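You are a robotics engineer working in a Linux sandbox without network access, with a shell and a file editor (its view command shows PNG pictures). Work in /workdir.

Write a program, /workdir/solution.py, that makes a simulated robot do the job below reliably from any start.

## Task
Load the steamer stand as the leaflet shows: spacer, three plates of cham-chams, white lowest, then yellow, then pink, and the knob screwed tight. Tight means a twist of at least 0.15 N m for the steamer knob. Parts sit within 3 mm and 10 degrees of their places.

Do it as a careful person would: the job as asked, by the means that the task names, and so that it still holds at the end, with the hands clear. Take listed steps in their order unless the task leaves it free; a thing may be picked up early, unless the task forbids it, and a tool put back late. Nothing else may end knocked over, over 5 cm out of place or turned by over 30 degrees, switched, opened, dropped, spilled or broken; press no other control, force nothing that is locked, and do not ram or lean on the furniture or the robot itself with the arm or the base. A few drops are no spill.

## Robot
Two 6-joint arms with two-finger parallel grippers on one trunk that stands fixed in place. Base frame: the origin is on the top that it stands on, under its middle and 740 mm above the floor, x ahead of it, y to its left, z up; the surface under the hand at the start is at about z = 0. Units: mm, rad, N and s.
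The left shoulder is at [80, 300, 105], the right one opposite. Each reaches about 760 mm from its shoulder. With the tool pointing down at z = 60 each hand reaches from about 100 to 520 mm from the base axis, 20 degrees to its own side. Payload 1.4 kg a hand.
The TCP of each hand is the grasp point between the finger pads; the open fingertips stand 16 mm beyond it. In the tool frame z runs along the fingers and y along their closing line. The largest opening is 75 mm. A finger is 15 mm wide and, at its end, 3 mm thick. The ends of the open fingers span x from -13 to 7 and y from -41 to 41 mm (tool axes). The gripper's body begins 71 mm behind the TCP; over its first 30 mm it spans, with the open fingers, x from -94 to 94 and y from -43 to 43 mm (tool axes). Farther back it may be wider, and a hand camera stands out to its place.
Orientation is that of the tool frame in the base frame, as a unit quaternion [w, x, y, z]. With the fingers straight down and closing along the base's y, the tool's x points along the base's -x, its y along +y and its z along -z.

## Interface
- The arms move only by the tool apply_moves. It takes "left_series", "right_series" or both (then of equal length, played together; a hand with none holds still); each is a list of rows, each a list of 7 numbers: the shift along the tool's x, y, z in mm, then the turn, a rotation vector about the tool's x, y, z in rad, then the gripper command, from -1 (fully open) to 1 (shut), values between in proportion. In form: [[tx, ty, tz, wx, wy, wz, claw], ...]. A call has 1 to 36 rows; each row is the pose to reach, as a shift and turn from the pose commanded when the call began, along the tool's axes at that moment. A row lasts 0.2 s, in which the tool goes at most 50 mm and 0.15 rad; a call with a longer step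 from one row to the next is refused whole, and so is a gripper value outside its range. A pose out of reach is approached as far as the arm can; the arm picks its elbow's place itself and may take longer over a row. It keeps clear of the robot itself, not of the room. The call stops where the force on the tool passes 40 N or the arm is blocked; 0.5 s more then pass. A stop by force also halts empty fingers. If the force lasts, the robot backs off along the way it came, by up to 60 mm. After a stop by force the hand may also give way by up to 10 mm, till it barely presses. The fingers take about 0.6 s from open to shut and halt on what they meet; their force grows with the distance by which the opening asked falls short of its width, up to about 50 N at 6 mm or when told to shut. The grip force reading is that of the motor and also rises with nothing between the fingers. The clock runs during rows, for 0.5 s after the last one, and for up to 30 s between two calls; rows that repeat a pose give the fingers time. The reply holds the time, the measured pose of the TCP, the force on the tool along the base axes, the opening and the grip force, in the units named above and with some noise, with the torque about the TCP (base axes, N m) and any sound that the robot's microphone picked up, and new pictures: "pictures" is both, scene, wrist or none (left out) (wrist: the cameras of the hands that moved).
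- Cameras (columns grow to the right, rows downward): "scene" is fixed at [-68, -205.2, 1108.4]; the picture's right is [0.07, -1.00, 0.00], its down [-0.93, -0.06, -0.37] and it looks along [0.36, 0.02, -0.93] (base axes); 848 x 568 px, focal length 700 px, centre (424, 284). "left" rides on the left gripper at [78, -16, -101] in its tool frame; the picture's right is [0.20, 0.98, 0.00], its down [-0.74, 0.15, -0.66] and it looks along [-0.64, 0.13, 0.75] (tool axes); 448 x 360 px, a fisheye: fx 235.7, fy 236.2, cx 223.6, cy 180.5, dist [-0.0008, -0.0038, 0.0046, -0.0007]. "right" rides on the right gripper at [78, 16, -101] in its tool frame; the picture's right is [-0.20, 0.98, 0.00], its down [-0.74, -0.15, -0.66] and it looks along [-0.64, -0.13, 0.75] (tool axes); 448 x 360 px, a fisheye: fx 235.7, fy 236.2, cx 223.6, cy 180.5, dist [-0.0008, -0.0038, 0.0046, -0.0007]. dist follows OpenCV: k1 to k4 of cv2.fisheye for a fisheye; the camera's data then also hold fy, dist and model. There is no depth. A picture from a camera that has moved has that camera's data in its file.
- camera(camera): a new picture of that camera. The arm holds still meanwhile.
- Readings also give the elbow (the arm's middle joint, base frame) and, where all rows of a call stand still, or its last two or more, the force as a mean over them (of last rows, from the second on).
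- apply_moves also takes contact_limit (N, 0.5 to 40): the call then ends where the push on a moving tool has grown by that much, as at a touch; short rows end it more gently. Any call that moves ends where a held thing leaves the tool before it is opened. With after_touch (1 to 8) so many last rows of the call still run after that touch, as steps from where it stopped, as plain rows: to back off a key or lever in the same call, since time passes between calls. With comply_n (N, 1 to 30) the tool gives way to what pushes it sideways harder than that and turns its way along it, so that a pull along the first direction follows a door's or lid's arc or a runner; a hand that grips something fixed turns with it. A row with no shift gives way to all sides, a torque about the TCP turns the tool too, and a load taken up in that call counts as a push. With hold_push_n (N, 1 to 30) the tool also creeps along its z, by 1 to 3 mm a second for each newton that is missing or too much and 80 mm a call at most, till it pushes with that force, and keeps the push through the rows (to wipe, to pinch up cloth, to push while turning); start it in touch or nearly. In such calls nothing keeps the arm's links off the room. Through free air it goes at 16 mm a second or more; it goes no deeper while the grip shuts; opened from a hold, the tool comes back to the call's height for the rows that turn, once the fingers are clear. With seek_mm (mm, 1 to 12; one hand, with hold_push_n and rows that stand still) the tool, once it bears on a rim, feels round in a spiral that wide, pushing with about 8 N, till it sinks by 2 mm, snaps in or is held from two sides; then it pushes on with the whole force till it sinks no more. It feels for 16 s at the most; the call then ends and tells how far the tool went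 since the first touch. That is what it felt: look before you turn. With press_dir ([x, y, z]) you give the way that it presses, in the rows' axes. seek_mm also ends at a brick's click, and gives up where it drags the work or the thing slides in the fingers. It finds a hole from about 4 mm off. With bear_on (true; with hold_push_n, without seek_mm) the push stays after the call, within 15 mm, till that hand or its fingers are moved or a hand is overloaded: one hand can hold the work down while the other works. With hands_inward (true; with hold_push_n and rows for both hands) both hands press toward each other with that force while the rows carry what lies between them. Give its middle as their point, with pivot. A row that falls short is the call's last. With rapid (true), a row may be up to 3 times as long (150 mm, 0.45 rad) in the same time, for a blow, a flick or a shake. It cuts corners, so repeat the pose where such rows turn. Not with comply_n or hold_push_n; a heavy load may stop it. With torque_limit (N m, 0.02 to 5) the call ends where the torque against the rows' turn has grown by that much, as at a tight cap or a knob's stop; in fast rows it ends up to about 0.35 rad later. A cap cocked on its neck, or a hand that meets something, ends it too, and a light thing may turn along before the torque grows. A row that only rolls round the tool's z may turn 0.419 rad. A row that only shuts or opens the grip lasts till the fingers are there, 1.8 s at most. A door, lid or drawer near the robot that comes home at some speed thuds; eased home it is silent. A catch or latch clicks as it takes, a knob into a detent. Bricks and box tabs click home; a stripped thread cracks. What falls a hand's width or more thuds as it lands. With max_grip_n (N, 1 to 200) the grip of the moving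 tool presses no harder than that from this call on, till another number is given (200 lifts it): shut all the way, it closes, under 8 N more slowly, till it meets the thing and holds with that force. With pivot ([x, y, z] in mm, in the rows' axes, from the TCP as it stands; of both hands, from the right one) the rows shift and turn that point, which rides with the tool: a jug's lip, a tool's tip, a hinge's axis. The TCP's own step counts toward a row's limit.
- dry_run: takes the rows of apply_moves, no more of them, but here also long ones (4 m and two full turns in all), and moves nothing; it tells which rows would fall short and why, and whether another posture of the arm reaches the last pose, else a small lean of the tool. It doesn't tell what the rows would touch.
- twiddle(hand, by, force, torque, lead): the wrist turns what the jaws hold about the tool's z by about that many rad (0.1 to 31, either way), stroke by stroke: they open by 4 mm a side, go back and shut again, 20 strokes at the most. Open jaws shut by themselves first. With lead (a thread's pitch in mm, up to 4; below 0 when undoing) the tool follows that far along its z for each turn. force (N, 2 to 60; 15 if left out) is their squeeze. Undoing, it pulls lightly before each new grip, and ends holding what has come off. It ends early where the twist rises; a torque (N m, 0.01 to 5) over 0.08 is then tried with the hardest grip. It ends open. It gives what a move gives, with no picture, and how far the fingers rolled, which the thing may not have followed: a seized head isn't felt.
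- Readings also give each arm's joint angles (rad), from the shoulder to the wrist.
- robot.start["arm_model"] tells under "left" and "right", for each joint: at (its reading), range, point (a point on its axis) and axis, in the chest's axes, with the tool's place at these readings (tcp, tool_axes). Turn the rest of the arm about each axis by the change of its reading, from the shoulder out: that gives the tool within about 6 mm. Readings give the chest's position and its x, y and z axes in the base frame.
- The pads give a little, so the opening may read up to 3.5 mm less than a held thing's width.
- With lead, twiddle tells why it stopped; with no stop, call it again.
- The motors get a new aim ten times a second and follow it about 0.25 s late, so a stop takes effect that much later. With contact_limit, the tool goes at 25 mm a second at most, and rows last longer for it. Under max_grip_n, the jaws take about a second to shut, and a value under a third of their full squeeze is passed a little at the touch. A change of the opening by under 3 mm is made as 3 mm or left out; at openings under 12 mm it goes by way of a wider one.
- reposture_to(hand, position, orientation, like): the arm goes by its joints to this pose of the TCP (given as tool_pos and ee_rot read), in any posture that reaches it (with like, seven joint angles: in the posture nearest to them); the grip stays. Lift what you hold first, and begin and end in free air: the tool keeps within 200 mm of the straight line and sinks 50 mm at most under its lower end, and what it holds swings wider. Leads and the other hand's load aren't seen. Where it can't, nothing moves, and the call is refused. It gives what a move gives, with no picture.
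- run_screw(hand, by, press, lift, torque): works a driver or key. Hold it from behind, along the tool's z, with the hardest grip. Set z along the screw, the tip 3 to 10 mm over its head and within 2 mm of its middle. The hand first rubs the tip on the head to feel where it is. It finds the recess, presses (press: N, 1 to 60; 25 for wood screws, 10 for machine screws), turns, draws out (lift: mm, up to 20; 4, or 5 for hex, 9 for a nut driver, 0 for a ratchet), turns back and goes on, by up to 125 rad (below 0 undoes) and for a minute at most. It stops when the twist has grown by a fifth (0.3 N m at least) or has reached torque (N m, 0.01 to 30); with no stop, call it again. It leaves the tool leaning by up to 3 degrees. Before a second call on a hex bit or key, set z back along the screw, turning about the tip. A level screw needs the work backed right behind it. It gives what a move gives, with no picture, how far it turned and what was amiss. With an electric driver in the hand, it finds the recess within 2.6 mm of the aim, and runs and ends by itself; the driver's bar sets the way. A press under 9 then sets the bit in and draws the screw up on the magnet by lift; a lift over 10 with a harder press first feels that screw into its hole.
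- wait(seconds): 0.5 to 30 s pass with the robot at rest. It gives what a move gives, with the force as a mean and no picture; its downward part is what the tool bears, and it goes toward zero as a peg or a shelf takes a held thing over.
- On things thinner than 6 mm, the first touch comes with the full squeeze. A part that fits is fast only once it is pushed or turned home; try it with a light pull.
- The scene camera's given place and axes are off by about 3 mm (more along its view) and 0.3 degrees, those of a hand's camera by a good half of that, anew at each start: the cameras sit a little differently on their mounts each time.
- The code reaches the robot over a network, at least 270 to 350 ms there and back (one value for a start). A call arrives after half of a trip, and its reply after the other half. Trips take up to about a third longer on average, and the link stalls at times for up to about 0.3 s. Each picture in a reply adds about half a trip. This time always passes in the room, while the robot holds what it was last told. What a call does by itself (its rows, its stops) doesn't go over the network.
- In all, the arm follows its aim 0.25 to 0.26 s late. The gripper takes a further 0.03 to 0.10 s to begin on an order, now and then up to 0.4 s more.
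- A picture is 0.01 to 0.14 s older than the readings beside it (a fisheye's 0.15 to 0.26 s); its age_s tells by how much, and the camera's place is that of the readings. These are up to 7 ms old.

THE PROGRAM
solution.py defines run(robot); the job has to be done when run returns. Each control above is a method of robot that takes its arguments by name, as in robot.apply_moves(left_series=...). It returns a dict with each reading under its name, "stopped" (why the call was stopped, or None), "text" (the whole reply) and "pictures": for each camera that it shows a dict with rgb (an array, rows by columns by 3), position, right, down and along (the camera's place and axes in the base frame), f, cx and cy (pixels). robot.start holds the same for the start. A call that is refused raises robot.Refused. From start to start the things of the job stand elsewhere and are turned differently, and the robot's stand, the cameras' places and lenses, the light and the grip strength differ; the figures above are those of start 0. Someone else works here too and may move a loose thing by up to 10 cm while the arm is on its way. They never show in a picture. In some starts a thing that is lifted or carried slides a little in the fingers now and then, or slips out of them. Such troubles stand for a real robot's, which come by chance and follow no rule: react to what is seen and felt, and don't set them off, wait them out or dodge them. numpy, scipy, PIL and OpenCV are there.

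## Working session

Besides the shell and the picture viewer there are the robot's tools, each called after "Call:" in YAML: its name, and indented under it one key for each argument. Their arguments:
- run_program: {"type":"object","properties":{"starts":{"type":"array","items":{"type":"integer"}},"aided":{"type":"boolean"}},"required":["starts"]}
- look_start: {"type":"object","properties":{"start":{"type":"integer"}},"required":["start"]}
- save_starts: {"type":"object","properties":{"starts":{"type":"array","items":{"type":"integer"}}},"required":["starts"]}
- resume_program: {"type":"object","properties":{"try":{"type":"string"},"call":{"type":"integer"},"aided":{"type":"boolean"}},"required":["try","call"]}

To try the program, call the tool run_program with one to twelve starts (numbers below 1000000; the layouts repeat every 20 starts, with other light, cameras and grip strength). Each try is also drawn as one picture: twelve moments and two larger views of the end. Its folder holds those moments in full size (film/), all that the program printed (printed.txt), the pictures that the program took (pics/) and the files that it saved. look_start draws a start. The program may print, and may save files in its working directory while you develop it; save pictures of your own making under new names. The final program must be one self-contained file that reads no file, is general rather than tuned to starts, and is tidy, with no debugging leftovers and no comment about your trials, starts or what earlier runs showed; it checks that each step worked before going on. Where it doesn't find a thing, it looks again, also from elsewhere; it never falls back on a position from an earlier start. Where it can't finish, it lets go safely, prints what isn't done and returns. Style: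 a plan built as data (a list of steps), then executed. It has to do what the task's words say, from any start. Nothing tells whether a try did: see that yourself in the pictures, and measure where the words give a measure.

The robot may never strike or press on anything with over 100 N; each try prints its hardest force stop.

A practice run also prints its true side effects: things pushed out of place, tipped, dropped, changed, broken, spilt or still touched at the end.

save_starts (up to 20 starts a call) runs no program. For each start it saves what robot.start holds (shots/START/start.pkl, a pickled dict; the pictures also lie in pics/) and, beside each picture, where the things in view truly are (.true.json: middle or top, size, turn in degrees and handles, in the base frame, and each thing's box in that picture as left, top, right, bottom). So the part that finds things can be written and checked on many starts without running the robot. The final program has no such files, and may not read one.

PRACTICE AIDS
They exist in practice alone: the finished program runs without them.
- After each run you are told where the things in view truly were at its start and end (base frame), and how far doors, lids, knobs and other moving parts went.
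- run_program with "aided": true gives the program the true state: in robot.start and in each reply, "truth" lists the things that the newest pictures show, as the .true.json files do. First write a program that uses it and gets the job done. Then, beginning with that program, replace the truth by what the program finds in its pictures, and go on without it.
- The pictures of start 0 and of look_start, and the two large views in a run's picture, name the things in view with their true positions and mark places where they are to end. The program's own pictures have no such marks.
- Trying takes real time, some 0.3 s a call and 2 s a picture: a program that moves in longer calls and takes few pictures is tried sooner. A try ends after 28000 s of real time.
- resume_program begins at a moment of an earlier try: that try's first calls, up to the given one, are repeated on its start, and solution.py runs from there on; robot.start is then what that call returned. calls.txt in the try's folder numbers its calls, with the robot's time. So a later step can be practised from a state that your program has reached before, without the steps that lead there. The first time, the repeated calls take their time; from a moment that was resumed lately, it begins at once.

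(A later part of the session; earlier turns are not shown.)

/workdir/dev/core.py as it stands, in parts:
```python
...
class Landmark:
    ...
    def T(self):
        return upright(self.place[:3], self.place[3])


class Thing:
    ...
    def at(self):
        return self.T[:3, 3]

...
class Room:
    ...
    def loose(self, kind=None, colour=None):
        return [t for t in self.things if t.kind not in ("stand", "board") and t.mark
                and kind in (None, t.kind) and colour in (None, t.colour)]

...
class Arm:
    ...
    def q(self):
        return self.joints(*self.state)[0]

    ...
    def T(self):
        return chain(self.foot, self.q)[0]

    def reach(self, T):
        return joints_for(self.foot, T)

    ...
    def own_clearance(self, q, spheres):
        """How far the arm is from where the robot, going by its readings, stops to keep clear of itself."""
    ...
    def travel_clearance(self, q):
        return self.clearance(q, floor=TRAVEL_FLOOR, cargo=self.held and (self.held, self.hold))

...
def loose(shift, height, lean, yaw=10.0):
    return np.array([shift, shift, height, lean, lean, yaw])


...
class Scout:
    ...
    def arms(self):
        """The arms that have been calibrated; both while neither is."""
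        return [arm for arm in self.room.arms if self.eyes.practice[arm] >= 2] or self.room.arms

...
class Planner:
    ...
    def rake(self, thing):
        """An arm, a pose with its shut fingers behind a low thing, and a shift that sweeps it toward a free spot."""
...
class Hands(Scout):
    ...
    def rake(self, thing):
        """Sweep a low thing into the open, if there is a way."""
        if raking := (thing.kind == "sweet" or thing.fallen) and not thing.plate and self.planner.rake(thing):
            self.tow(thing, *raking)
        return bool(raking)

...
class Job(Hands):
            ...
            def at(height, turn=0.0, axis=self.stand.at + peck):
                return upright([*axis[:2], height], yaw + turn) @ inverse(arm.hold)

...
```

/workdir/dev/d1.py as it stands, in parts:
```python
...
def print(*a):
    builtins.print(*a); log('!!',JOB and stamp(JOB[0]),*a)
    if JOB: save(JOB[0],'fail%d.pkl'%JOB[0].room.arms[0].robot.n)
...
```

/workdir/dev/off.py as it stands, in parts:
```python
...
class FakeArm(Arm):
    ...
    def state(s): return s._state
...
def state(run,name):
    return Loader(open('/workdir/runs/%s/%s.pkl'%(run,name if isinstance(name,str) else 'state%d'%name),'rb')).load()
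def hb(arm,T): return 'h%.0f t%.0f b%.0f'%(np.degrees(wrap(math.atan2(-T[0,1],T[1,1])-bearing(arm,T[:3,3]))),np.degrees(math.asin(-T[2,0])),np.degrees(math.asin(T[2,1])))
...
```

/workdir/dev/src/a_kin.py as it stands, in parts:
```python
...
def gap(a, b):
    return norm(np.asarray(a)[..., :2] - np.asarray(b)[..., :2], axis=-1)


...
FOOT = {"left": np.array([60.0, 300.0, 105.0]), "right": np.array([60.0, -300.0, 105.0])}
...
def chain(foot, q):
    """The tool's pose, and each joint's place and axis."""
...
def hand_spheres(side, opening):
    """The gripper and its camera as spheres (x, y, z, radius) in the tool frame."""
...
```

```bash
cd /workdir/runs; for s in 39 59 23 25 28 31; do echo "#### $s"; cut -c1-190 056_start$s/log.txt | grep -v "confirm\|opening\|down\|heard\|in hand" | head -42; done
```

```text
#### 39
== 1 [79 v30 t238]
[79 v30 t238] tow [142. 334.  10.] [ -4. -70.  -0.]
   [81] the left forearm leant on something, up to 27 N stops so far: 1 stopped in row 19 (left hand): the arm was blocked; the commanded pose is now the measured one
!! [82 v30 t261] the left arm did not get through: stopped in row 19 (left hand): the arm was blocked; the commanded pose is now the measured one
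[84 v30 t264] take left spacer at [157. 203.  -0.]  h-77 t35 b0 -> [156. 182.   0.] h-54 t35 b0 w18 cost 0.2 RELAY
== drop spacer 100 [147. 190. 140.] [96 v31 t290]
   lie spacer [147. 190. 140.] v34 ('spacer', array([116., 200.,   1.]), -20) [([115.0, 200.0, 12.0], -20.0, 180)]
[107 v34 t324] take left knob at [285. 325.   0.]  h8 t35 b0 -> [260. 312.   0.] h27 t35 b0 w32 cost 0.2 RELAY
== drop knob 160 [259. 302. 209.] [117 v35 t349]
   lie knob [259. 302. 209.] v38 ('knob', array([261., 311.,  -1.]), 0) []
[129 v38 t386] take left spacer at [114. 200.   0.]  h25 t12 b0 -> [156. 182.   0.] h-92 t12 b0 w18 cost 2.3 RELAY
   [133] left hand out of reach, approached as far as the arm can: row 5 (row 5: the arm would meet the robot's body; short by 4.0 mm and 0.0 rad) stops so far: 1
!! [134 v39 t406] the left arm did not get through: the robot would not go there
[138 v39 t412] take left knob at [261. 311.  -1.]  h20 t35 b0 -> [260. 312.   0.] h-71 t35 b0 w32 cost 0.1 RELAY
!! [150 v40 t438] a pose is out of the left arm's reach
   v41 put [260.2 312.   -0. ] [0. 0. 0. 0.] 
== end [160 v42 t456]
#### 59
== 1 [69 v26 t197]
[69 v26 t197] tow [142. 333.  10.] [ -4. -70.  -0.]
   [78] left hand out of reach, approached as far as the arm can: row 11 (row 11: the arm would meet the robot's body; short by 3.0 mm and 0.0 rad)
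[86 v29 t253] take left spacer at [156. 202.  -0.]  h-72 t35 b0 -> [156. 182.   0.] h-47 t35 b0 w18 cost 0.7 RELAY
== drop spacer 60 [167. 193. 100.] [100 v30 t290]
   lie spacer [167. 193. 100.] v33 False [([147.0, 187.0, 10.0], -117.0, 90)]
   lie spacer [234.  78.  -0.] v37 False [([147.0, 187.0, 10.0], -117.0, 90)]
   lie spacer [373. 245.   0.] v41 False [([147.0, 187.0, 10.0], -117.0, 90)]
   lie spacer [ 406. -174.   -0.] v54 False [([147.0, 187.0, 10.0], -117.0, 90)]
   lie spacer [ 338. -111.    1.] v57 False [([147.0, 187.0, 10.0], -117.0, 90)]
   lie spacer [401. -83.   1.] v60 False [([147.0, 187.0, 10.0], -117.0, 90)]
   lie spacer [476. -13.  -0.] v63 False [([147.0, 187.0, 10.0], -117.0, 90)]
   lie spacer [ 400. -215.    1.] v66 False [([147.0, 187.0, 10.0], -117.0, 90)]
   lie spacer [262. 253.  -0.] v74 False [([147.0, 187.0, 10.0], -117.0, 90)]
   lie spacer [568. 369.  -0.] v80 False [([147.0, 187.0, 10.0], -117.0, 90)]
!! [285 v107 t1009] STUCK cannot find the spacer
#### 23
== 1 [74 v28 t214]
[74 v28 t214] take right spacer at [349. -40.   0.]  h7 t35 b0 -> [338. -52.   0.] h3 t35 b0 w18 cost 0.2 RELAY
== drop spacer 100 [332. -57. 140.] [86 v29 t236]
   lie spacer [332. -57. 140.] v32 ('spacer', array([341., -46.,   1.]), 22) [([340.0, -45.0, 12.0], 112.0, 0)]
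[98 v32 t270] take right knob at [248. 158.   0.]  h-53 t35 b0 -> [260. 156.   0.] h24 t35 b0 w32 cost 0.1 RELAY
== drop knob 160 [247. 168. 208.] [113 v33 t302]
!! [113 v33 t302] a straight move is out of the right arm's reach
   lie knob [247. 168. 208.] v36 False []
   lie knob [476. 256.   1.] v39 ('toppled knob', array([477., 256.,  -0.]), 92) []
[131 v39 t368] take left toppled knob at [477. 256.  -0.]  h-83 t48 b0 -> [226. 116.  25.] h103 t-40 b-0 w32 cost 4.0 RELAY
   v41 put [225.7 115.5  25.1] [0. 0. 0. 0.] 
   lie knob [226. 116.  25.] v45 ('upturned knob', array([214., 107.,   0.]), 0) []
[165 v45 t448] take left upturned knob at [214. 107.   0.]  h53 t48 b0 -> [206.  96.  15.] h126 t-34 b0 w32 cost 3.7 RELAY
   v47 put [205.9  96.2  15. ] [0. 0. 0. 0.] 
   lie knob [206.  96.  15.] v51 ('toppled knob', array([216., 111.,   0.]), -92) []
[192 v51 t521] take right toppled knob at [216. 111.   0.]  h19 t40 b0 -> [226.  66.  23.] h-123 t-42 b-0 w32 cost 4.3 RELAY
   v53 put [225.7  66.3  22.9] [0. 0. 0. 0.] 
   lie knob [226.  66.  23.] v57 ('knob', array([232.,  59.,  -1.]), 0) []
[225 v57 t605] take right spacer at [341. -45.  -0.]  h-5 t35 b0 -> [338. -52.   0.] h33 t35 b0 w18 cost 0.1 RELAY
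== drop spacer 150 [327. -41. 190.] [236 v58 t633]
   lie spacer [327. -41. 190.] v61 ('spacer', array([307.,  -1.,   1.]), 8) [([305.0, -1.0, 12.0], -82.0, 180)]
[247 v61 t660] take right knob at [233.  60.  -0.]  h-49 t35 b0 -> [234.  52.   0.] h-49 t35 b0 w32 cost 0.1 RELAY
== drop knob 190 [252.  86. 234.] [262 v62 t689]
!! [262 v62 t689] a straight move is out of the right arm's reach
   lie knob [252.  86. 234.] v65 False []
   lie knob [227. -10.   1.] v68 ('upturned knob', array([226., -10.,   0.]), 0) []
[280 v68 t763] take right upturned knob at [226. -10.   0.]  h-61 t40 b0 -> [ 290. -163.   27.] h85 t-42 b0 w32 cost 5.1 RELAY
   v70 put [ 290. -163.   27.] [0. 0. 0. 0.] 
   lie knob [ 290. -163.   27.] v74 ('toppled knob', array([ 281., -145.,   12.]), -60) []
[308 v74 t854] take right toppled knob at [ 281. -145.   12.]  h86 t40 b0 -> [ 416. -139.   37.] h-111 t-48 b-0 w32 cost 3.7 RELAY
   v77 put [ 416.  -139.3   37.1] [0. 0. 0. 0.] 
   lie knob [ 416. -139.   37.] v81 ('toppled knob', array([ 444., -138.,   12.]), 1) []
[340 v81 t951] take right toppled knob at [ 444. -138.   12.]  h-22 t8 b0 -> [ 416. -156.   12.] h98 t8 b0 w32 cost 20.2 RELAY
   v83 put [ 416. -156.   12.] [0. 0. 0. 0.] 
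   lie knob [ 416. -156.   12.] v87 ('toppled knob', array([ 416., -157.,   12.]), 123) []
[368 v87 t1033] take right toppled knob at [ 416. -157.   12.]  h-80 t48 b0 -> [ 416. -165.   37.] h-108 t-40 b-0 w32 cost 3.1 RELAY
   v89 put [ 416.  -165.3   37.1] [0. 0. 0. 0.] 
   lie knob [ 416. -165.   37.] v93 ('knob', array([ 416., -172.,   13.]), 0) []
== end [395 v93 t1117]
#### 25
== 1 [66 v25 t190]
[66 v25 t190] take right spacer at [338. 191.   0.]  h-23 t35 b0 -> [442.  78.   0.] h-30 t35 b0 w18 cost 0.7 RELAY
!! [79 v26 t226] a pose is out of the right arm's reach
   v27 put [443.  79.   0.] [0. 0. 0. 0.] TRUE [442.  80.   0.] y-92 t0
[90 v28 t244] take left knob at [477. 132.   0.]  h37 t35 b0 -> [468. 130.   0.] h-37 t35 b0 w32 cost 0.1 RELAY
== drop knob 160 [461. 121. 208.] [108 v29 t284]
   lie knob [461. 121. 208.] v32 False []
   lie knob [480. 176.  -0.] v35 ('upturned knob', array([482., 179.,  -0.]), 0) []
[125 v35 t341] take left plate at [453. 275.   0.]  h20 t35 b0 -> [442. 312.   0.] h73 t35 b0 w18 cost 0.2 RELAY
   v37 put [442.2 312.2   0.1] [0. 0. 0. 0.] TRUE [442. 313.   0.] y-30 t0
[148 v38 t386] take left upturned knob at [482. 179.  -0.]  h16 t40 b0 -> [472. 137.  14.] h-96 t-36 b0 w32 cost 5.5 RELAY
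   v40 put [471.9 136.8  14.4] [0. 0. 0. 0.] 
   lie knob [472. 137.  14.] v44 ('toppled knob', array([454., 122.,  -0.]), 71) []
[178 v44 t458] take left toppled knob at [454. 122.  -0.]  h-85 t40 b0 -> [464. 114.  23.] h97 t-42 b-0 w32 cost 3.6 RELAY
!! [191 v47 t498]    the spot for the toppled knob has been taken
   v48 put [468. 130.   0.] [0. 0. 0. 0.] 
   lie knob [468. 130.   0.] v52 ('toppled knob', array([469., 127.,  -0.]), 69) []
[215 v52 t559] take left toppled knob at [469. 127.  -0.]  h91 t-32 b0 -> [464. 114.  23.] h-83 t50 b0 w32 cost 3.9 RELAY
!! [225 v54 t593]    the spot for the toppled knob has been taken
   v55 put [468. 130.   0.] [0. 0. 0. 0.] 
   lie knob [468. 130.   0.] v59 ('toppled knob', array([467., 129.,   0.]), 75) []
[248 v59 t654] take left toppled knob at [467. 129.   0.]  h-83 t40 b0 -> [464. 114.  23.] h97 t-42 b-0 w32 cost 3.6 RELAY
!! [253 v61 t672]    the toppled knob lies otherwise than thought
   lie knob [467. 121.   0.] v64 ('toppled knob', array([467., 129.,  -0.]), 72) []
[264 v64 t706] take left toppled knob at [467. 129.  -0.]  h-86 t40 b0 -> [464. 114.  23.] h97 t-42 b-0 w32 cost 3.6 RELAY
!! [283 v67 t753]    the spot for the toppled knob has been taken
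   v68 put [468. 130.   0.] [0. 0. 0. 0.] 
   lie knob [468. 130.   0.] v72 ('toppled knob', array([470., 131.,   0.]), 150) []
[308 v72 t814] take left toppled knob at [470. 131.   0.]  h-8 t48 b0 -> [464. 114.  25.] h97 t-40 b-0 w32 cost 3.0 RELAY
!! [321 v75 t852]    the spot for the toppled knob has been taken
   v76 put [468. 130.   0.] [0. 0. 0. 0.] 
   lie knob [468. 130.   0.] v80 ('toppled knob', array([474., 140.,  -0.]), 135) []
[340 v80 t908] take left toppled knob at [474. 140.  -0.]  h-24 t48 b0 -> [464. 114.  25.] h97 t-40 b-0 w32 cost 3.0 RELAY
!! [355 v82 t945]    the spot for the toppled knob has been taken
   v83 put [468. 130.   0.] [0. 0. 0. 0.] 
   lie knob [468. 130.   0.] v87 ('toppled knob', array([470., 132.,  -1.]), 146) []
[376 v87 t1004] take left toppled knob at [470. 132.  -1.]  h-12 t48 b0 -> [464. 114.  25.] h97 t-40 b-0 w32 cost 3.0 RELAY
!! [391 v89 t1042]    the spot for the toppled knob has been taken
   v90 put [468. 130.   0.] [0. 0. 0. 0.] 
   lie knob [468. 130.   0.] v94 ('toppled knob', array([472., 131.,   0.]), 175) []
[414 v94 t1103] take left toppled knob at [472. 131.   0.]  h18 t48 b0 -> [464. 114.  25.] h97 t-40 b-0 w32 cost 3.0 RELAY
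!! [426 v96 t1139]    the spot for the toppled knob has been taken
#### 28
== 1 [64 v23 t187]
[64 v23 t187] take left spacer at [191. 131.   0.]  h60 t35 b0 -> [182. 130.   0.] h84 t35 b0 w18 cost 0.1 RELAY
== drop spacer 60 [179. 128. 100.] [75 v24 t223]
   lie spacer [179. 128. 100.] v27 False [([137.0, 141.0, 10.0], -104.0, 90)]
   lie spacer [137. 139.   0.] v30 False [([137.0, 141.0, 10.0], -104.0, 90)]
   lie spacer [431. -77.  12.] v35 False [([137.0, 141.0, 10.0], -104.0, 90)]
   lie spacer [534. -36.  -0.] v38 False [([137.0, 141.0, 10.0], -104.0, 90)]
   lie spacer [597.  45.   0.] v42 False [([137.0, 141.0, 10.0], -104.0, 90)]
   lie spacer [ 403. -476.   -0.] v69 False [([137.0, 141.0, 10.0], -104.0, 90)]
   lie spacer [ 390. -380.    0.] v72 False [([137.0, 141.0, 10.0], -104.0, 90)]
!! [239 v90 t842] STUCK cannot find the spacer
#### 31
== 1 [72 v28 t208]
[72 v28 t208] take right spacer at [200. -16.   0.]  h29 t35 b0 -> [208. -26.   0.] h88 t35 b0 w18 cost 0.1 RELAY
== drop spacer 100 [215. -40. 137.] [83 v29 t244]
   [84] right hand out of reach, approached as far as the arm can: row 2 (row 2: joint 4 at its end (1 is at the shoulder); short by 11.0 mm and 0.0 rad)
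   lie spacer [215. -40. 137.] v32 ('toppled spacer', array([226., -25.,   1.]), -1) [([225.0, -26.0, 10.0], -93.0, 90)]
[96 v32 t277] take right toppled spacer at [226. -25.   1.]  h-61 t40 b0 -> [124. -72.  12.] h-115 t-36 b0 w18 cost 3.6 RELAY
   v34 put [123.8 -71.8  11.6] [0. 0. 0. 0.] 
   lie spacer [124. -72.  12.] v38 ('spacer', array([134., -80.,   1.]), 19) [([133.0, -80.0, 12.0], -163.0, 180)]
[125 v38 t344] take right knob at [237. 166.   0.]  h-47 t35 b0 -> [234. 156.   0.] h-47 t35 b0 w32 cost 0.1 RELAY
!! [129 v40 t359] the knob is not where it was
   lie knob [237. 166.   0.] v43 False []
   lie knob [222.  73.   2.] v46 ('knob', array([223.,  73.,  -0.]), 1) []
[147 v46 t432] take left spacer at [134. -80.   1.]  h-7 t35 b0 -> [130. -78.   0.] h-25 t35 b0 w18 cost 0.1 RELAY
== drop spacer 100 [129. -95. 140.] [157 v47 t460]
   lie spacer [129. -95. 140.] v50 ('toppled spacer', array([151., -92.,  -1.]), 147) [([147.0, -92.0, 10.0], -126.0, 90)]
[169 v50 t501] take right toppled spacer at [151. -92.  -1.]  h82 t40 b0 -> [164. -76.  12.] h127 t-36 b0 w18 cost 3.3 RELAY
   [179] right hand out of reach, approached as far as the arm can: row 5 (row 5: the arm would meet the robot's body; short by 3.0 mm and 0.0 rad)
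!! [180 v52 t533]    the right arm did not get through: the robot would not go there
   [189] right hand out of reach, approached as far as the arm can: row 2 (row 2: the arm would meet the robot's body; short by 6.0 mm and 0.0 rad)
   [191] right hand out of reach, approached as far as the arm can: row 1 (row 1: the arm would meet the robot's body; short by 12.0 mm and 0.0 rad)
   [193] right hand out of reach, approached as far as the arm can: row 1 (row 1: the arm would meet the robot's body; short by 13.0 mm and 0.017 rad)
   [195] right hand out of reach, approached as far as the arm can: row 1 (row 1: the arm would meet the robot's body; short by 14.0 mm and 0.017 rad)
   [197] right hand out of reach, approached as far as the arm can: row 1 (row 1: the arm would meet the robot's body; short by 16.0 mm and 0.017 rad)
   [199] right hand out of reach, approached as far as the arm can: row 1 (row 1: the arm would meet the robot's body; short by 17.0 mm and 0.017 rad)
   [201] right hand out of reach, approached as far as the arm can: row 1 (row 1: the arm would meet the robot's body; short by 18.0 mm and 0.017 rad)
   v53 put [156. -78.   0.] [0. 0. 0. 0.] 
   lie spacer [156. -78.   0.] v57 False [([149.0, -85.0, 10.0], 139.0, 90)]
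   lie spacer [545. -18.  -0.] v69 False [([149.0, -85.0, 10.0], 139.0, 90)]
   lie spacer [408. -50.  -0.] v72 False [([149.0, -85.0, 10.0], 139.0, 90)]
   lie spacer [467. -60.  13.] v75 False [([149.0, -85.0, 10.0], 139.0, 90)]
   lie spacer [697.  98.   0.] v76 False [([149.0, -85.0, 10.0], 139.0, 90)]
   lie spacer [216. 658.   0.] v85 False [([149.0, -85.0, 10.0], 139.0, 90)]
   lie spacer [558. 339.   0.] v101 False [([149.0, -85.0, 10.0], 139.0, 90)]
   lie spacer [250. -49.  -0.] v112 False [([149.0, -85.0, 10.0], 139.0, 90)]
   lie spacer [295. -50.  -0.] v115 False [([149.0, -85.0, 10.0], 139.0, 90)]
   lie spacer [ 238. -190.   -0.] v119 False [([149.0, -85.0, 10.0], 139.0, 90)]
   lie spacer [553.  56.   1.] v122 False [([149.0, -85.0, 10.0], 139.0, 90)]
   lie spacer [ 455. -387.   -0.] v134 False [([149.0, -85.0, 10.0], 139.0, 90)]
!! [412 v140 t1345] STUCK cannot find the spacer
```

```bash
cd /workdir/dev; cat src/c_arm.py; sed -n 78,86p ../runs/056_start39/calls.txt | cut -c1-400
```

```text
# ---------------------------------------------------------------- an arm

# How an arm differs from its readings: joint zeros, shift and tilt of its foot, shift and turn of its
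# camera, and the flex per N m of the four joints that bear weight. What is usual, and how far it strays.
ZERO, FOOT_SHIFT, FOOT_TILT, EYE_SHIFT, EYE_TURN, FLEX = (
    slice(a, b) for a, b in ((0, 6), (6, 9), (9, 11), (11, 14), (14, 17), (17, 21)))
USUAL = np.r_[np.zeros(6), 0, 0, -2, rad([0, -0.9]), np.zeros(6), rad([0.065, 0.1, 0.3, 0.5])]
STRAY = np.r_[rad([0.7, 0.7, 0.9, 3, 2, 4]), 15, 10, 6, rad([0.3, 0.4]), 1.5, 1.5, 1.5, rad([0.15] * 3),
              rad([0.02, 0.06, 0.12, 0.2])]
SWING_PLAY, WRIST_PLAY, DEAD_BAND = rad(0.125), rad(0.07), rad(0.45)
MASS, SMALL_MASS = {"plate": 0.1, "stand": 0.3}, 0.02
WIDEST, TRAVEL_FLOOR, TRAVEL_GAP = 75.0, 36.0, 10.0
FOLDED = rad([0, -38, -5, 78, 0, 0])
JOINT_REACH = np.array([400, 350, 300, 200, 170, 110.0])
STIFFNESS = np.array([80, 80, 80, 10, 10, 10.0])
FRICTION, FRICTION_PER_TORQUE, LEAD_GAIN = rad([0.28, 0.12, 0.08, 0.14, 0.16, 0.16]), rad(0.025), 2.5


def camera_of(picture):
    u, _, vt = np.linalg.svd(np.array([picture["right"], picture["down"], picture["along"]], float).T)
    return pose(picture["position"], u @ vt)


def eased(count):
    """Shares of a way that start and end gently."""
    t = np.arange(1, count + 1) / count
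    return t - 0.12 * np.sin(2 * math.pi * t)


class Arm:
    """Moves one arm. Poses and joint angles are the true ones, as far as the calibration knows them."""

    def __init__(self, robot, side, room):
        self.robot, self.side, self.room = robot, side, room
        self.errors = USUAL.copy()
        self.held, self.hold = None, None
        self.width, self.squeeze = WIDEST, 200
        self.rng = np.random.default_rng(0)
        self.note(robot.start)
        self.aim, self.swing = self.read, self.motors[0]
        self.first_motors, self.parked, self.barred, self.hindrance = self.motors, False, [], None
        self.told_eye = inverse(self.read) @ camera_of(robot.start["pictures"][side])

    # -- from readings to the truth and back

    def note(self, reply):
        w, x, y, z = reply[f"{self.side}_ee_rot"]
        self.reply, self.opening = reply, reply[f"{self.side}_opening"]
        self.read = pose(reply[f"{self.side}_tool_pos"], Rotation.from_quat([x, y, z, w]).as_matrix())
        self.motors = joints_for(pose(FOOT[self.side]), self.read)

    @property
    def foot(self):
        return pose(FOOT[self.side] + self.errors[FOOT_SHIFT], rot([*self.errors[FOOT_TILT], 0]))

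    @property
    def eye(self):
        return nudged(self.told_eye, np.r_[self.errors[EYE_SHIFT], self.errors[EYE_TURN]])

    @property
    def load(self):
        return MASS.get(self.held.kind, SMALL_MASS) if self.held else 0.0

    @property
    def state(self):
        return self.motors, np.clip(self.swing - self.motors[0], -SWING_PLAY, SWING_PLAY), self.load

    def give(self, q, load):
        """By how much the links lie beyond the motors' readings, and the torques that cause it."""
        torques = gravity_torques(q, load)
        give = np.zeros_like(q) + self.errors[ZERO]
        give[..., 1:5] += self.errors[FLEX] * torques[..., 1:5]
        give[..., 3:5] += WRIST_PLAY * np.tanh(torques[..., 3:5] / 0.05)
        return give, torques

    def joints(self, motors, slack, load):
        give, torques = self.give(motors + self.errors[ZERO], load)
        return motors + give + np.multiply.outer(slack, np.eye(6)[0]), torques

    @property
    def q(self):
        return self.joints(*self.state)[0]

    @property
    def T(self):
        return chain(self.foot, self.q)[0]

    def reach(self, T):
        return joints_for(self.foot, T)

    def leeway(self, q):
        """How far the joints are from their limits; negative where they can't get there."""
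        zero = self.errors[ZERO]
        least = np.minimum(q - LOWEST - np.maximum(zero, 0), HIGHEST + np.minimum(zero + 0.02, zero) - q)
        return np.nan_to_num(np.minimum(least, HIGHEST + 0.03 - q).min(-1), nan=-1.0)

    # -- keeping clear

    def clearance(self, q, opening=None, skip=(), floor=0.0, cargo=None):
        """The least gap to the room, -99 where out of reach. Gaps to what the robot forbids itself count less."""
        q, opening = np.atleast_2d(q), opening or self.width or self.opening
        free, valid = np.full(len(q), -99.0), self.leeway(q) > 0
        if not valid.any():
            return free
        spheres = hand_spheres(self.side, opening)
        if cargo:
            shape = cargo[0].spheres()
            spheres = np.vstack([spheres, np.c_[carry(cargo[1], shape[:, :3]), shape[:, 3]]])
        points, radii, _ = arm_spheres(self.foot, q[valid], spheres)
        own = self.own_clearance(q[valid], spheres)
        free[valid] = np.minimum(self.room.clearance(points, radii, (*skip, self.held), floor),
                                 np.where(own > 1, 2 + own / 4, own - 1))
        return free

    def own_clearance(self, q, spheres):
        """How far the arm is from where the robot, going by its readings, stops to keep clear of itself."""
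        other = next(side for side in FOOT if side != self.side)
        points, radii, places = arm_spheres(pose(FOOT[self.side]), q - self.errors[ZERO], spheres)
        hand, sizes, large = points[:, :len(spheres)], spheres[:, 3] - 12 * (spheres[:, 0] > 25), radii > 12
        gaps = [from_segment(hand, places[:, 1:2], places[:, 2:3]) - sizes - 45, from_foot(hand, self.side) - sizes - 5,
                from_foot(points, other) - radii - 35]
        gaps += [norm(points[:, large] - centre, axis=-1) - radii[large] - size - 20
                 for centre, size in zip(*arm_spheres(pose(FOOT[other]), FOLDED, hand_spheres(other, WIDEST))[:2]) if size > 16]
        gaps += [norm((q[:, None] - refused) * JOINT_REACH, axis=-1) - 30 for refused in self.barred]
        return np.hstack(gaps).min(1)

    def travel_clearance(self, q):
        return self.clearance(q, floor=TRAVEL_FLOOR, cargo=self.held and (self.held, self.hold))

    def route(self, goal):
        """Joint angles to pass through on a clear way to the goal (a lazy road map)."""
        start = self.q
        start = np.where(self.leeway(start) > 0, start, self.inside(start))
        ends = self.travel_clearance(np.array([start, goal]))
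        for count in (0, 120, 400):
            share = np.clip(self.rng.uniform(-0.8, 1.8, (count, 1)) + self.rng.normal(0, 0.25, (count, 6)), 0, 1)
            lift = self.rng.random((count, 1)) * (self.rng.random((count, 6)) * [1, -0.9, -0.9, 1, 0, 0]
                                                  - [0.5, 0, -0.2, 0.5, 0, 0])
            nodes = self.inside(start + share * (goal - start) + lift * (1 + count / 400))
            nodes = np.vstack([start, goal, nodes[self.travel_clearance(nodes) > TRAVEL_GAP + 3]])
            lengths = norm((nodes[:, None] - nodes) * JOINT_REACH, axis=-1) + 30
            passed = set()
            for _ in range(300):
                before = dijkstra(lengths, indices=1, return_predecessors=True)[1]
                if before[0] < 0:
                    break
                way = [0]
                while way[-1] != 1:
                    way.append(before[way[-1]])
                for a, b in zip(way, way[1:]):
                    if (a, b) not in passed:
                        t = np.linspace(0, 1, 2 + int(lengths[a, b] / 12))
                        q = nodes[a] + t[:, None] * (nodes[b] - nodes[a])
                        from_ends = norm((q[:, None] - nodes[:2]) * JOINT_REACH, axis=-1)
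                        needed = np.minimum((ends - 1.5 + 0.1 * from_ends).min(1), TRAVEL_GAP)
                        if (self.travel_clearance(q) < needed).any():
                            lengths[a, b] = lengths[b, a] = 0
                            break
                        passed.add((a, b))
                else:
                    return nodes[way]
        raise Setback(f"no clear way for the {self.side} arm")

    def inside(self, q):
        zero = self.errors[ZERO]
        return np.clip(q, LOWEST + np.maximum(zero, 0) + 0.005, HIGHEST + np.minimum(zero, 0.03) - 0.005)

    # -- moving

    def send(self, path, push=0.0, **options):
        """Play true joint angles, a row each, pushing down with `push` N. Tells whether they were played out.
        The command leads each joint by what friction and play take up."""
        path = np.array(path)
        give, torques = self.give(path, self.load)
        bands = FRICTION + FRICTION_PER_TORQUE * np.abs(torques)
        lead, leads = -self.state[1] * np.eye(6)[0], []
        for step, band in zip(np.diff(path, axis=0, prepend=self.q[None]), bands):
            lead = np.clip(lead + LEAD_GAIN * step, -band, band)
            leads.append(lead)
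        tools, places, axes = chain(self.foot, path)
        flex = levers(tools[:, :3, 3], places, axes) * (np.reshape(push, (-1, 1)) - 9.81 * self.load) / STIFFNESS
        return self.send_aims(chain(pose(FOOT[self.side]), path - give + leads + flex)[0], **options)

    def send_aims(self, aims, **options):
        steps, last, self.parked = [], self.aim, False
        for aim in aims:
            step = difference(aim, last)
            count = 1 + int(max(norm(step[:3]) / 48, norm(step[3:]) / 0.145))
            steps += [nudged(last, step * (k + 1) / count) for k in range(count)]
            last = aim
        for first in range(0, len(steps), 36):
            part = np.array(steps[first:first + 36])
            claw = np.full(len(part), max(1 - 2 * self.width / WIDEST, -1))
            rows = np.c_[difference(inverse(self.aim) @ part, np.eye(4)), claw].tolist()
            reply = self.robot.apply_moves(**{f"{self.side}_series": rows}, max_grip_n=self.squeeze, **options)
            self.note(reply)
            self.aim = part[-1]
            if reply["stopped"] or "out of reach" in reply["text"]:
                self.hindrance = reply["stopped"] or "the robot would not go there"
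                self.take_stock()
                self.barred += [self.q] * (not reply["stopped"])
                return False
            for swing in joints_for(pose(FOOT[self.side]), part)[:, 0]:
                self.swing = np.clip(self.swing, swing - SWING_PLAY - DEAD_BAND, swing + SWING_PLAY + DEAD_BAND)
            self.swing = self.motors[0] + self.state[1]
        return True

    def take_stock(self):
        """Make the commanded pose, from which all rows count, exactly the one where the hand is read."""
        self.aim, side = self.read, self.side
        with contextlib.suppress(self.robot.Refused):
            self.note(self.robot.reposture_to(hand=side, position=self.reply[f"{side}_tool_pos"],
                                              orientation=self.reply[f"{side}_ee_rot"]))
        self.swing = self.motors[0] + self.state[1]

    def travel(self, T):
        self.travel_to(self.reach(T))

    def travel_to(self, goal):
        """Go to these joint angles; where the robot refuses one way, by another."""
        for _ in range(4):
            if self.leeway(goal) < 0 or any(norm((goal - q) * JOINT_REACH) < 30 for q in self.barred):
                raise Setback(f"a pose is out of the {self.side} arm's reach")
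            way, path, refusals = self.route(goal), [], len(self.barred)
            for a, b in zip(way, way[1:]):
                tools = chain(self.foot, a + np.linspace(0, 1, 9)[:, None] * (b - a))[0]
                steps = norm(difference(tools[1:], tools[:-1]).reshape(-1, 2, 3), axis=2) / (27, 0.082)
                path += list(a + eased(2 + int(8 * steps.max()))[:, None] * (b - a))
            if self.send(path):
                return
            if len(self.barred) == refusals:
                break
        raise self.held_up()

    def held_up(self):
        return Setback(f"the {self.side} arm did not get through: {self.hindrance}")

    def park(self):
        if not self.parked:
            self.travel_to(FOLDED)
            self.take_stock()
            self.parked = True

    def line(self, start, end, step):
        change = difference(end, start)
        count = 1 + int(max(norm(change[:3]), norm(change[3:]) * 150) / step)
        return self.reach(nudged(start, change * eased(count)[:, None]))

    def slide(self, T, step=8.0, start=None, **options):
        """Go straight to T, by about `step` mm a row."""
        path = self.line(self.T if start is None else start, T, step)
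        if np.isnan(path).any():
            raise Setback(f"a straight move is out of the {self.side} arm's reach")
        return self.send(path, **options)

    def settle(self, T, within, tries):
        """Nudge the hand until it is truly at T. Returns the shift that is left."""
        goal = aim = self.reach(T)
        for attempt in range(tries + 1):
            miss = difference(T, self.T)
            if attempt == tries or np.isnan(goal).any() or norm(miss * [1, 1, 0.6, 30, 30, 20]) < within:
                return miss[:3]
            aim = aim + 0.15 * (goal - self.q)
            self.send([aim])

    def grip(self, width, squeeze=None, rows=2):
        """Set the opening (mm); with 0 the fingers shut on what is there with `squeeze` N."""
        self.width, self.squeeze = width, squeeze or self.squeeze
        self.send_aims([self.aim] * rows)
        return self.opening

    def look(self):
        self.send_aims([self.aim], pictures="wrist")
        picture = self.reply["pictures"][self.side]
        axes = camera_of(picture)[:3, :3] @ self.told_eye[:3, :3].T
        self.motors = joints_for(pose(FOOT[self.side]), pose(self.read[:3, 3], axes))
        if self.held:
            self.held.T = self.T @ self.hold
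        return View(picture, self)


# ---------------------------------------------------------------- calibration

Sighting = namedtuple("Sighting", "arm state mark seen weight height period")


class Calibration:
    """Fits both arms' errors and the landmarks' places to all sightings so far."""

    def __init__(self, arms):
        self.arms, self.sightings = arms, []

    def add(self, view, mark, T, spread, height, period):
        """`view` showed something at T, with that covariance, which sits `height` above the landmark."""
        spread = spread + np.diag(np.r_[0.3, 0.3, 0.3, rad([0.15, 0.15, 0.15])]**2)
        weight = np.linalg.cholesky(np.linalg.inv(spread)).T
        self.sightings.append(Sighting(view.arm, view.state, mark, inverse(view.T) @ T, weight, height, period))

    @staticmethod
    def slopes(arm, states, seen=None):
        """Where poses in the arm's camera (else its tool) lie, and how that changes with each error."""
        q, torques = arm.joints(*map(np.array, zip(*states)))
        tool, places, axes = chain(arm.foot, q)
        T = tool if seen is None else tool @ arm.eye @ seen

        def turning(about, points):
            moved = np.cross(about, T[:, None, :3, 3] - points)
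            return np.swapaxes(np.concatenate(np.broadcast_arrays(moved, about), -1), 1, 2)

        J = np.zeros((len(q), 6, len(USUAL)))
        J[..., ZERO] = turning(axes, places)
        J[..., FLEX] = J[..., 1:5] * torques[:, None, 1:5]
        J[:, :3, FOOT_SHIFT] = np.eye(3)
        J[..., FOOT_TILT] = turning(np.eye(3)[:2], places[:, :1])
        if seen is not None:
            J[:, :3, EYE_SHIFT] = tool[:, :3, :3]
            J[..., EYE_TURN] = turning(np.swapaxes(tool[:, :3, :3], 1, 2), (tool @ arm.eye)[:, None, :3, 3])
        return T, J

    def priors(self, arm):
        """Errors are near the usual, and small in the tool's place where the arm began."""
        T, J = self.slopes(arm, [(arm.first_motors, 0.0, 0.0)])
        off = T[0, :3, 3] - chain(pose(FOOT[arm.side]), arm.first_motors)[0][:3, 3]
        return np.r_[(arm.errors - USUAL) / STRAY, off / 2.5], np.vstack([np.diag(1 / STRAY), J[0, :3] / 2.5])

    def misses(self, arm, sightings, tolerance):
        """The weighted misses of an arm's sightings, and their slopes by its errors and the landmark's place."""
        _, states, marks, seen, weight, heights, periods = zip(*sightings)
        T, J = self.slopes(arm, states, np.array(seen))
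        places = np.array([mark.place for mark in marks])
        yaws = yaw_of(T) - wrap(yaw_of(T) - places[:, 3], np.array(periods))
        miss = np.array(weight) @ difference(T, upright(places[:, :3] + np.outer(heights, UP), yaws))[..., None]
        trust = 1 / np.sqrt(1 + (norm(miss, axis=1, keepdims=True) / tolerance)**2)
        J = np.concatenate([J, np.tile(-np.eye(6)[:, [0, 1, 2, 5]], (len(J), 1, 1))], -1)
        return trust * miss, trust * np.array(weight) @ J

    def solve(self, tolerances=(30, 4, 4)):
        n, marks = len(USUAL), list(dict.fromkeys(sighting.mark for sighting in self.sightings))
        column = {arm: np.arange(n) + n * k for k, arm in enumerate(self.arms)}
        column |= {mark: np.arange(4) + n * len(self.arms) + 4 * k for k, mark in enumerate(marks)}
        size = n * len(self.arms) + 4 * len(marks)
        for tolerance in tolerances:
            normal, pull = 1e-6 * np.eye(size), np.zeros(size)
            for mark in marks:
                k = column[mark][2]
                normal[k, k], pull[k] = mark.doubt**-2, (mark.height - mark.place[2]) / mark.doubt**2
            for arm in self.arms:
                miss, J = self.priors(arm)
                normal[np.ix_(column[arm], column[arm])] += J.T @ J
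                pull[column[arm]] -= J.T @ miss
                if sightings := [sighting for sighting in self.sightings if sighting.arm is arm]:
                    miss, J = self.misses(arm, sightings, tolerance)
                    columns = np.array([np.r_[column[arm], column[sighting.mark]] for sighting in sightings])
                    np.add.at(normal, (columns[:, :, None], columns[:, None]), np.swapaxes(J, 1, 2) @ J)
                    np.add.at(pull, columns, -(J * miss).sum(1))
            step = np.linalg.solve(normal, pull)
            for arm in self.arms:
                arm.errors += step[column[arm]]
            for mark in marks:
                mark.place += step[column[mark]]
78 237.3 s apply_moves
79 238.4 s apply_moves
80 255.7 s apply_moves
81 260.4 s apply_moves
82 261.6 s reposture_to
83 263.2 s apply_moves
84 264.6 s apply_moves
85 266.4 s apply_moves
86 267.5 s reposture_to
```

```bash
cd /workdir/dev; sed -n 110,230p src/b_room.py; sed -n 75,150p src/a_kin.py
```

```text
    def distance(self, points):
        x, y, z = np.moveaxis(carry(inverse(self.T), points), -1, 0)
        if self.kind == "sweet":
            return np.sqrt(np.maximum(np.abs(x) - 11, 0)**2 + y**2 + (1.15 * z)**2) - 12
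        if self.kind == "board":
            return outside(outside(np.abs(x) - BOARD_HALF, np.abs(y) - BOARD_HALF), z - BOARD_TOP + 4)
        out = np.hypot(x, y)
        return np.min([outside(out - r, np.maximum(low - z, z - high)) for r, low, high in CYLINDERS[self.kind]], 0)

    def parts(self):
        """The convex clouds of points that make it up."""
        if self.kind == "sweet":
            return [carry(self.T, CLOUDS["sweet"][::5])]
        return [carry(self.T, turned((r, low), (r, high))) for r, low, high in CYLINDERS.get(self.kind, ())]

    def spheres(self):
        if self.kind == "sweet":
            return np.array([(x, 0, 0, 11) for x in (-12, 0, 12)], float)
        r, low, high = CYLINDERS[self.kind][-1]
        core = [(0, 0, z, r + 1) for z in np.arange(low + r, high, r)]
        r, low, high = CYLINDERS[self.kind][0]
        disc = [(*(out * flat(a))[:2], high / 2, 7) for out in np.arange(r - 6, 20, -18)
                for a in np.linspace(0, 2 * math.pi, int(out / 2.5), endpoint=False)]
        return np.array(core + disc, float)


class Room:
    """What the arms must keep clear of: the things, the walls, low clutter and upright cards."""

    CELL, CLUTTER, FAR = 4.0, 50.0, 505.0
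    SPOTS = grid(np.arange(-100, 800, CELL), np.arange(-900, 1000, CELL), [0]).reshape(225, 475, 3)

    def __init__(self):
        self.things, self.arms, self.found_at = [], [], []
        self.left_wall, self.back_wall = 420.0, 740.0
        by_a_foot = np.min([gap(self.SPOTS, foot) for foot in FOOT.values()], 0) < 130
        self.heights = np.where(by_a_foot, 0, STUD_TOP + 4)
        self.to_cards = self.FAR - self.SPOTS[..., 0]

    def all(self, kind, colour=None):
        return [t for t in self.things if t.part == kind and colour in (None, t.colour)]

    def one(self, kind):
        return next(iter(self.all(kind)), None)

    def loose(self, kind=None, colour=None):
        return [t for t in self.things if t.kind not in ("stand", "board") and t.mark
                and kind in (None, t.kind) and colour in (None, t.colour)]

    def stacked(self, kind, colour=None):
        return [t for t in self.all(kind, colour) if t.stacked]

    @property
    def top(self):
        return max(self.stacked("plate"), key=lambda plate: plate.seat[2, 3], default=None)

    @property
    def next_seat(self):
        """The height at which the next part will sit on the rod."""
        return SPACER_SEAT + SPACER_HEIGHT * len(self.stacked("spacer")) + HUB_HEIGHT * len(self.stacked("plate"))

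    def off_board(self, points):
        """How far outside the board's edge the points lie."""
        if not (board := self.one("board")):
            return np.full(np.shape(points)[:-1], 999.0)
        return outside(*np.moveaxis(np.abs(carry(inverse(board.T), points))[..., :2] - BOARD_HALF, -1, 0))

    def lay(self, thing):
        """Work out what a resting thing lies on, and so how high it is."""
        off = self.off_board(carry(thing.T, [(0, 0, 0), (-12, 0, 0), (12, 0, 0)]))
        thing.bed = BOARD_TOP * (off[0] < -4)
        thing.askew = thing.kind == "sweet" and off[0] >= -4 and off.min() < 17
        height = thing.bed + (ROLL_HEIGHTS[thing.votes.argmax()] if thing.kind == "sweet" else 0)
        thing.mark.height, thing.mark.doubt = (13.0, 3.0) if thing.askew else (height, 0.5 if thing.kind == "sweet" else 0.2)
        if thing.plate:
            pockets = carry(thing.plate.T, POCKETS[:, :3, 3])
            thing.askew, sunk = True, gap(pockets, thing.at).min() < 6
            thing.mark.height, thing.mark.doubt = (pockets[0, 2], 1.0) if sunk else (pockets[0, 2] + 6, 3.0)

    def put(self, thing, T, plate=None):
        thing.T, thing.seat, thing.mark, thing.plate = T, None, Landmark(T, T[2, 3]), plate
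        self.lay(thing)

    def stack(self, thing, seat):
        thing.T, thing.seat, thing.mark = self.one("stand").T @ seat, seat, None

    def move_stand(self, T):
        self.one("stand").mark = Landmark(T)
        self.update()

    def update(self):
        """Bring each thing to where its landmark, or the stand's, now is."""
        for thing in sorted(self.things, key=lambda thing: thing.stacked):
            if thing.mark:
                thing.T = thing.mark.T
                self.lay(thing)
            elif thing.stacked:
                thing.T = self.one("stand").T @ thing.seat

    def cells(self, points):
        index = np.round((points - self.SPOTS[0, 0]) / self.CELL).astype(int)
        return tuple(np.clip(index[..., k], 0, self.SPOTS.shape[k] - 1) for k in (0, 1))

    def clearance(self, points, radii, skip=(), floor=0.0):
        """The least gap between each set of spheres and the room. The cards lean back."""
        x, y, z = np.moveaxis(points, -1, 0)
        ground = self.heights[self.cells(points)]
        cards = np.maximum(self.to_cards[self.cells(points - z[..., None] * (0.2, 0, 0))], z - 280)
        free = np.min([z - floor, self.left_wall - y, self.back_wall - x, np.hypot(x, y) - 55,
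                       np.where(ground > 0, z - ground, 99), cards], 0)
        low, high = points.reshape(-1, 3).min(0), points.reshape(-1, 3).max(0)
        for thing in self.things:
            reach = 80 + {"board": 170, "stand": 170, "stack": 190, "plate": 80}.get(thing.kind, 32)
            if thing not in skip and (thing.at > low - reach).all() and (thing.at < high + reach).all():
                free = np.minimum(free, thing.distance(points))
        return (free - radii).min(-1)


def difference(A, B):
    """The nudge that takes B to A."""
    turn = A[..., :3, :3] @ np.swapaxes(B[..., :3, :3], -1, -2)
    return np.concatenate([A[..., :3, 3] - B[..., :3, 3], Rotation.from_matrix(turn).as_rotvec()], -1)


def yaw_of(T):
    return np.arctan2(T[..., 1, 0], T[..., 0, 0])


def wrap(angle, period=2 * math.pi):
    return (angle + period / 2) % period - period / 2


def flat(angle):
    return np.stack([np.cos(angle), np.sin(angle), 0.0 * angle], -1)


def unit(vectors):
    return vectors / (norm(vectors, axis=-1, keepdims=True) + 1e-12)


def gap(a, b):
    return norm(np.asarray(a)[..., :2] - np.asarray(b)[..., :2], axis=-1)


def grid(*values):
    return np.stack(np.meshgrid(*values, indexing="ij"), -1).reshape(-1, len(values)).astype(float)


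def circle(radius, height, count):
    outward = flat(np.arange(count) * 2 * math.pi / count)
    return radius * outward + height * UP, outward


def hand_axes(heading, tilt, bank=0.0):
    """Fingers down, tipped toward `heading` by `tilt`; the closing line dips by `bank`."""
    return spin(2, heading) @ spin(0, bank) @ spin(1, -tilt) @ np.diag([-1.0, 1.0, -1.0])


# ---------------------------------------------------------------- the arm's geometry

FOOT = {"left": np.array([60.0, 300.0, 105.0]), "right": np.array([60.0, -300.0, 105.0])}
LINKS = np.array([[20, 0, 0], [0, 0, 264], [245, 0, 60], [73.9, 0, 0], [0, 0, 0], [166.4, 0, -44]])
AXES = (2, 1, 1, 1, 2, 0)
FLANGE = np.array([[0, 0, 1], [0, 1, 0], [-1, 0, 0]], float)
LOWEST = np.array([-2.5, -1.45, -1.02, -1.5, -1.5, -2.03])
HIGHEST = np.array([2.5, 2.0, 1.40, 1.52, 1.5, 2.03])
ALONG_THE_ARM = np.array([1.5, 1.75, 2, 2.25, 2.5, 2.75, 3, 3.5])


def chain(foot, q):
    """The tool's pose, and each joint's place and axis."""
    p, R = np.broadcast_to(foot[:3, 3], q.shape[:-1] + (3,)), foot[:3, :3]
    places, axes = [], []
    for k, (axis, link) in enumerate(zip(AXES, LINKS)):
        R = R @ spin(axis, q[..., k])
        places.append(p)
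        axes.append(R[..., axis])
        p = p + R @ link
    return pose(p, R @ FLANGE), np.stack(places, -2), np.stack(axes, -2)


def joints_for(foot, T):
    """Joint angles with the elbow up; NaN where the arm is too short."""
    T = inverse(foot) @ T
    wrist = T[..., :3, 3] - LINKS[5, 0] * T[..., :3, 2] + LINKS[5, 2] * T[..., :3, 0]
    swing = np.arctan2(wrist[..., 1], wrist[..., 0])
    M = spin(2, -swing) @ T[..., :3, :3] @ FLANGE.T
    pitch = wrap(np.arctan2(-M[..., 2, 0], M[..., 0, 0]) - QUARTER) + QUARTER
    out = np.hypot(wrist[..., 0], wrist[..., 1]) - LINKS[0, 0] - LINKS[3, 0] * np.cos(pitch)
    high = wrist[..., 2] + LINKS[3, 0] * np.sin(pitch)
    upper, fore, span = LINKS[1, 2], norm(LINKS[2]), np.hypot(out, high)
    span = np.where((span > 30) & (span < upper + fore), span, np.nan)
```

```bash
cd /workdir/dev; sed -n 150,210p src/a_kin.py; cat > t131.py <<'E'
exec(open('off.py').read())
job=state('056_start39','fail82'); a=job.room.arms[0]; print(np.degrees(a.q).round(),a.T[:3,3],hb(a,a.T),job.room.left_wall); print(chain(a.foot,a.q)[1].round()); print(a.reply['left_elbow'],a.reply['left_joint angles'])
print(a.travel_clearance(a.q),a.own_clearance(a.q[None],hand_spheres('left',1)))
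job=state('056_start39',1); a=job.room.arms[0]; t=min(job.room.loose('sweet'),key=lambda t:gap(t.at,FOOT['left'])); arm,T,d=job.planner.rake(t); print(arm.side,hb(arm,T),T[:3,3],d,np.degrees(arm.reach(T)).round(),np.degrees(arm.q).round())
print([(str(t),t.at.round()) for t in job.room.things if gap(t.at,FOOT['left'])<350])
E
python3 t131.py; ls ../runs/056_start39 ../runs/056_start39/film
```

```text
    span = np.where((span > 30) & (span < upper + fore), span, np.nan)
    shoulder = np.arctan2(out, high) - np.arccos((upper**2 + span**2 - fore**2) / (2 * upper * span))
    elbow = (math.pi - np.arccos((upper**2 + fore**2 - span**2) / (2 * upper * fore))
             - math.atan2(LINKS[2, 0], LINKS[2, 2]))
    return np.stack([swing, shoulder, elbow, pitch - shoulder - elbow,
                     np.arcsin(np.clip(M[..., 1, 0], -1, 1)), np.arctan2(-M[..., 1, 2], M[..., 1, 1])], -1)


def gravity_torques(q, load):
    """What each joint bears (N m), with `load` kg at the tool."""
    T, places, axes = chain(np.eye(4), q)
    p, x, z = np.moveaxis(places, -2, 0), T[..., :3, 0], T[..., :3, 2]
    weights = [(1, 1.47, (p[1] + p[2]) / 2), (2, 0.98, (p[2] + p[3]) / 2), (3, 0.47, 0.3 * p[3] + 0.7 * p[4]),
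               (4, 0.40, p[4] + 15 * z), (5, 0.55, p[4] + 85 * z + 4 * x), (5, np.array(load)[..., None], T[..., :3, 3])]
    return sum(9.81 * mass * levers(centre, places, axes) * (np.arange(6) <= k) for k, mass, centre in weights)


def levers(point, places, axes):
    """The torque at each joint (N m) of one newton that pulls straight down at the point."""
    return np.cross(point[..., None, :] - places, axes)[..., 2] / 1000


def hand_spheres(side, opening):
    """The gripper and its camera as spheres (x, y, z, radius) in the tool frame."""
    spheres, outward = [], -1 if side == "left" else 1
    for z in (14.5, 10.5, 5.5, 0, -8, -18, -30, -42):
        r = np.interp(z, (-50, -5, 16), (15, 3.5, 1.4))
        back, front = -6 - 1.27 * (16 - z) + 1.3 * r, 7.5 - r
        spare = np.interp(z, (-40, 5), (4, 0))
        for x in np.linspace(back, front, 2 + int((front - back) / max(1.8 * r, 5))):
            spheres += [(x, sign * (opening / 2 + r), z, r + spare) for sign in (1, -1)]
    spheres += [(x, y, -72, 21) for x in (-78, -55, -31, -8) for y in (-28, 0, 28)]
    spheres += [(-44, 0, z, 37) for z in (-105, -135, -166)]
    spheres += [(x, outward * 0.13 * (x + 44), -113, 13) for x in (0, 15, 30, 45, 60)]
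    return np.array(spheres + [(85, outward * 17, -109, 23)])


def arm_spheres(foot, q, spheres):
    """The centres and radii of the hand's spheres, then of those along the arm; also the joints' places."""
    T, places, _ = chain(foot, q)
    k, share = ALONG_THE_ARM.astype(int), ALONG_THE_ARM[:, None] % 1
    links = places[..., k, :] * (1 - share) + places[..., k + 1, :] * share
    return np.concatenate([carry(T, spheres[:, :3]), links], -2), np.r_[spheres[:, 3], np.full(len(k), 45.0)], places


def outside(across, along):
    """Signed distance from a corner, given the distances from its two sides."""
    return np.hypot(np.maximum(across, 0), np.maximum(along, 0)) + np.minimum(np.maximum(across, along), 0)


def from_segment(points, a, b):
    share = np.clip(((points - a) * (b - a)).sum(-1) / ((b - a)**2).sum(-1), 0, 1)
    return norm(points - a - share[..., None] * (b - a), axis=-1)


def from_foot(points, side):
    """The distance from an arm's post and from the plate that it stands on."""
    x, y, z = np.moveaxis(np.abs(points - FOOT[side] * (1, 1, 0)), -1, 0)
    return np.minimum(outside(np.hypot(x, y) - 45, z - 150), outside(outside(x - 36, y - 100), z - 20))
[16.  6. 25. 81. -5. 52.] [237.09 364.48  77.17] h-53 t-8 b-20 945.9248313830932
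[[ 76. 299. 102.]
 [ 95. 304. 102.]
 [116. 312. 365.]
 [349. 378. 295.]
 [324. 371. 226.]
 [324. 371. 226.]]
[102.9, 311.9, 368.1] [-0.278, 0.093, 0.0, 2.004, 1.349, 1.457, -0.953]
[24.75] [101.95]
left h-55 t-14 b-24 [149.89 374.62  19.12] [ -4.16 -69.88  -0.  ] [33.  4. 46. 69. -4. 52.] [-39.  25. -22.  73. -15.  44.]
[('stand', array([389., 379.,  -0.])), ('plate', array([134., 481.,   0.])), ('white cham-cham', array([198.,  83.,  12.])), ('pink cham-cham', array([224., 180.,  10.])), ('yellow cham-cham', array([287., 237.,  22.])), ('spacer', array([157., 203.,  -0.])), ('knob', array([285., 325.,   0.])), ('pink cham-cham', array([264., 398.,  10.])), ('white cham-cham', array([199., 284.,  10.])), ('yellow cham-cham', array([142., 334.,  10.]))]
../runs/056_start39:
calls.txt
drop117.pkl
drop96.pkl
fail134.pkl
fail150.pkl
fail82.pkl
film
film.png
log.txt
pics
printed.txt
solution.py
state1.pkl
state2.pkl
views.pkl

../runs/056_start39/film:
00_0s.png
01_30s.png
02_48s.png
03_74s.png
04_98s.png
05_123s.png
06_153s.png
07_196s.png
08_237s.png
09_304s.png
10_374s.png
11_456s.png
```

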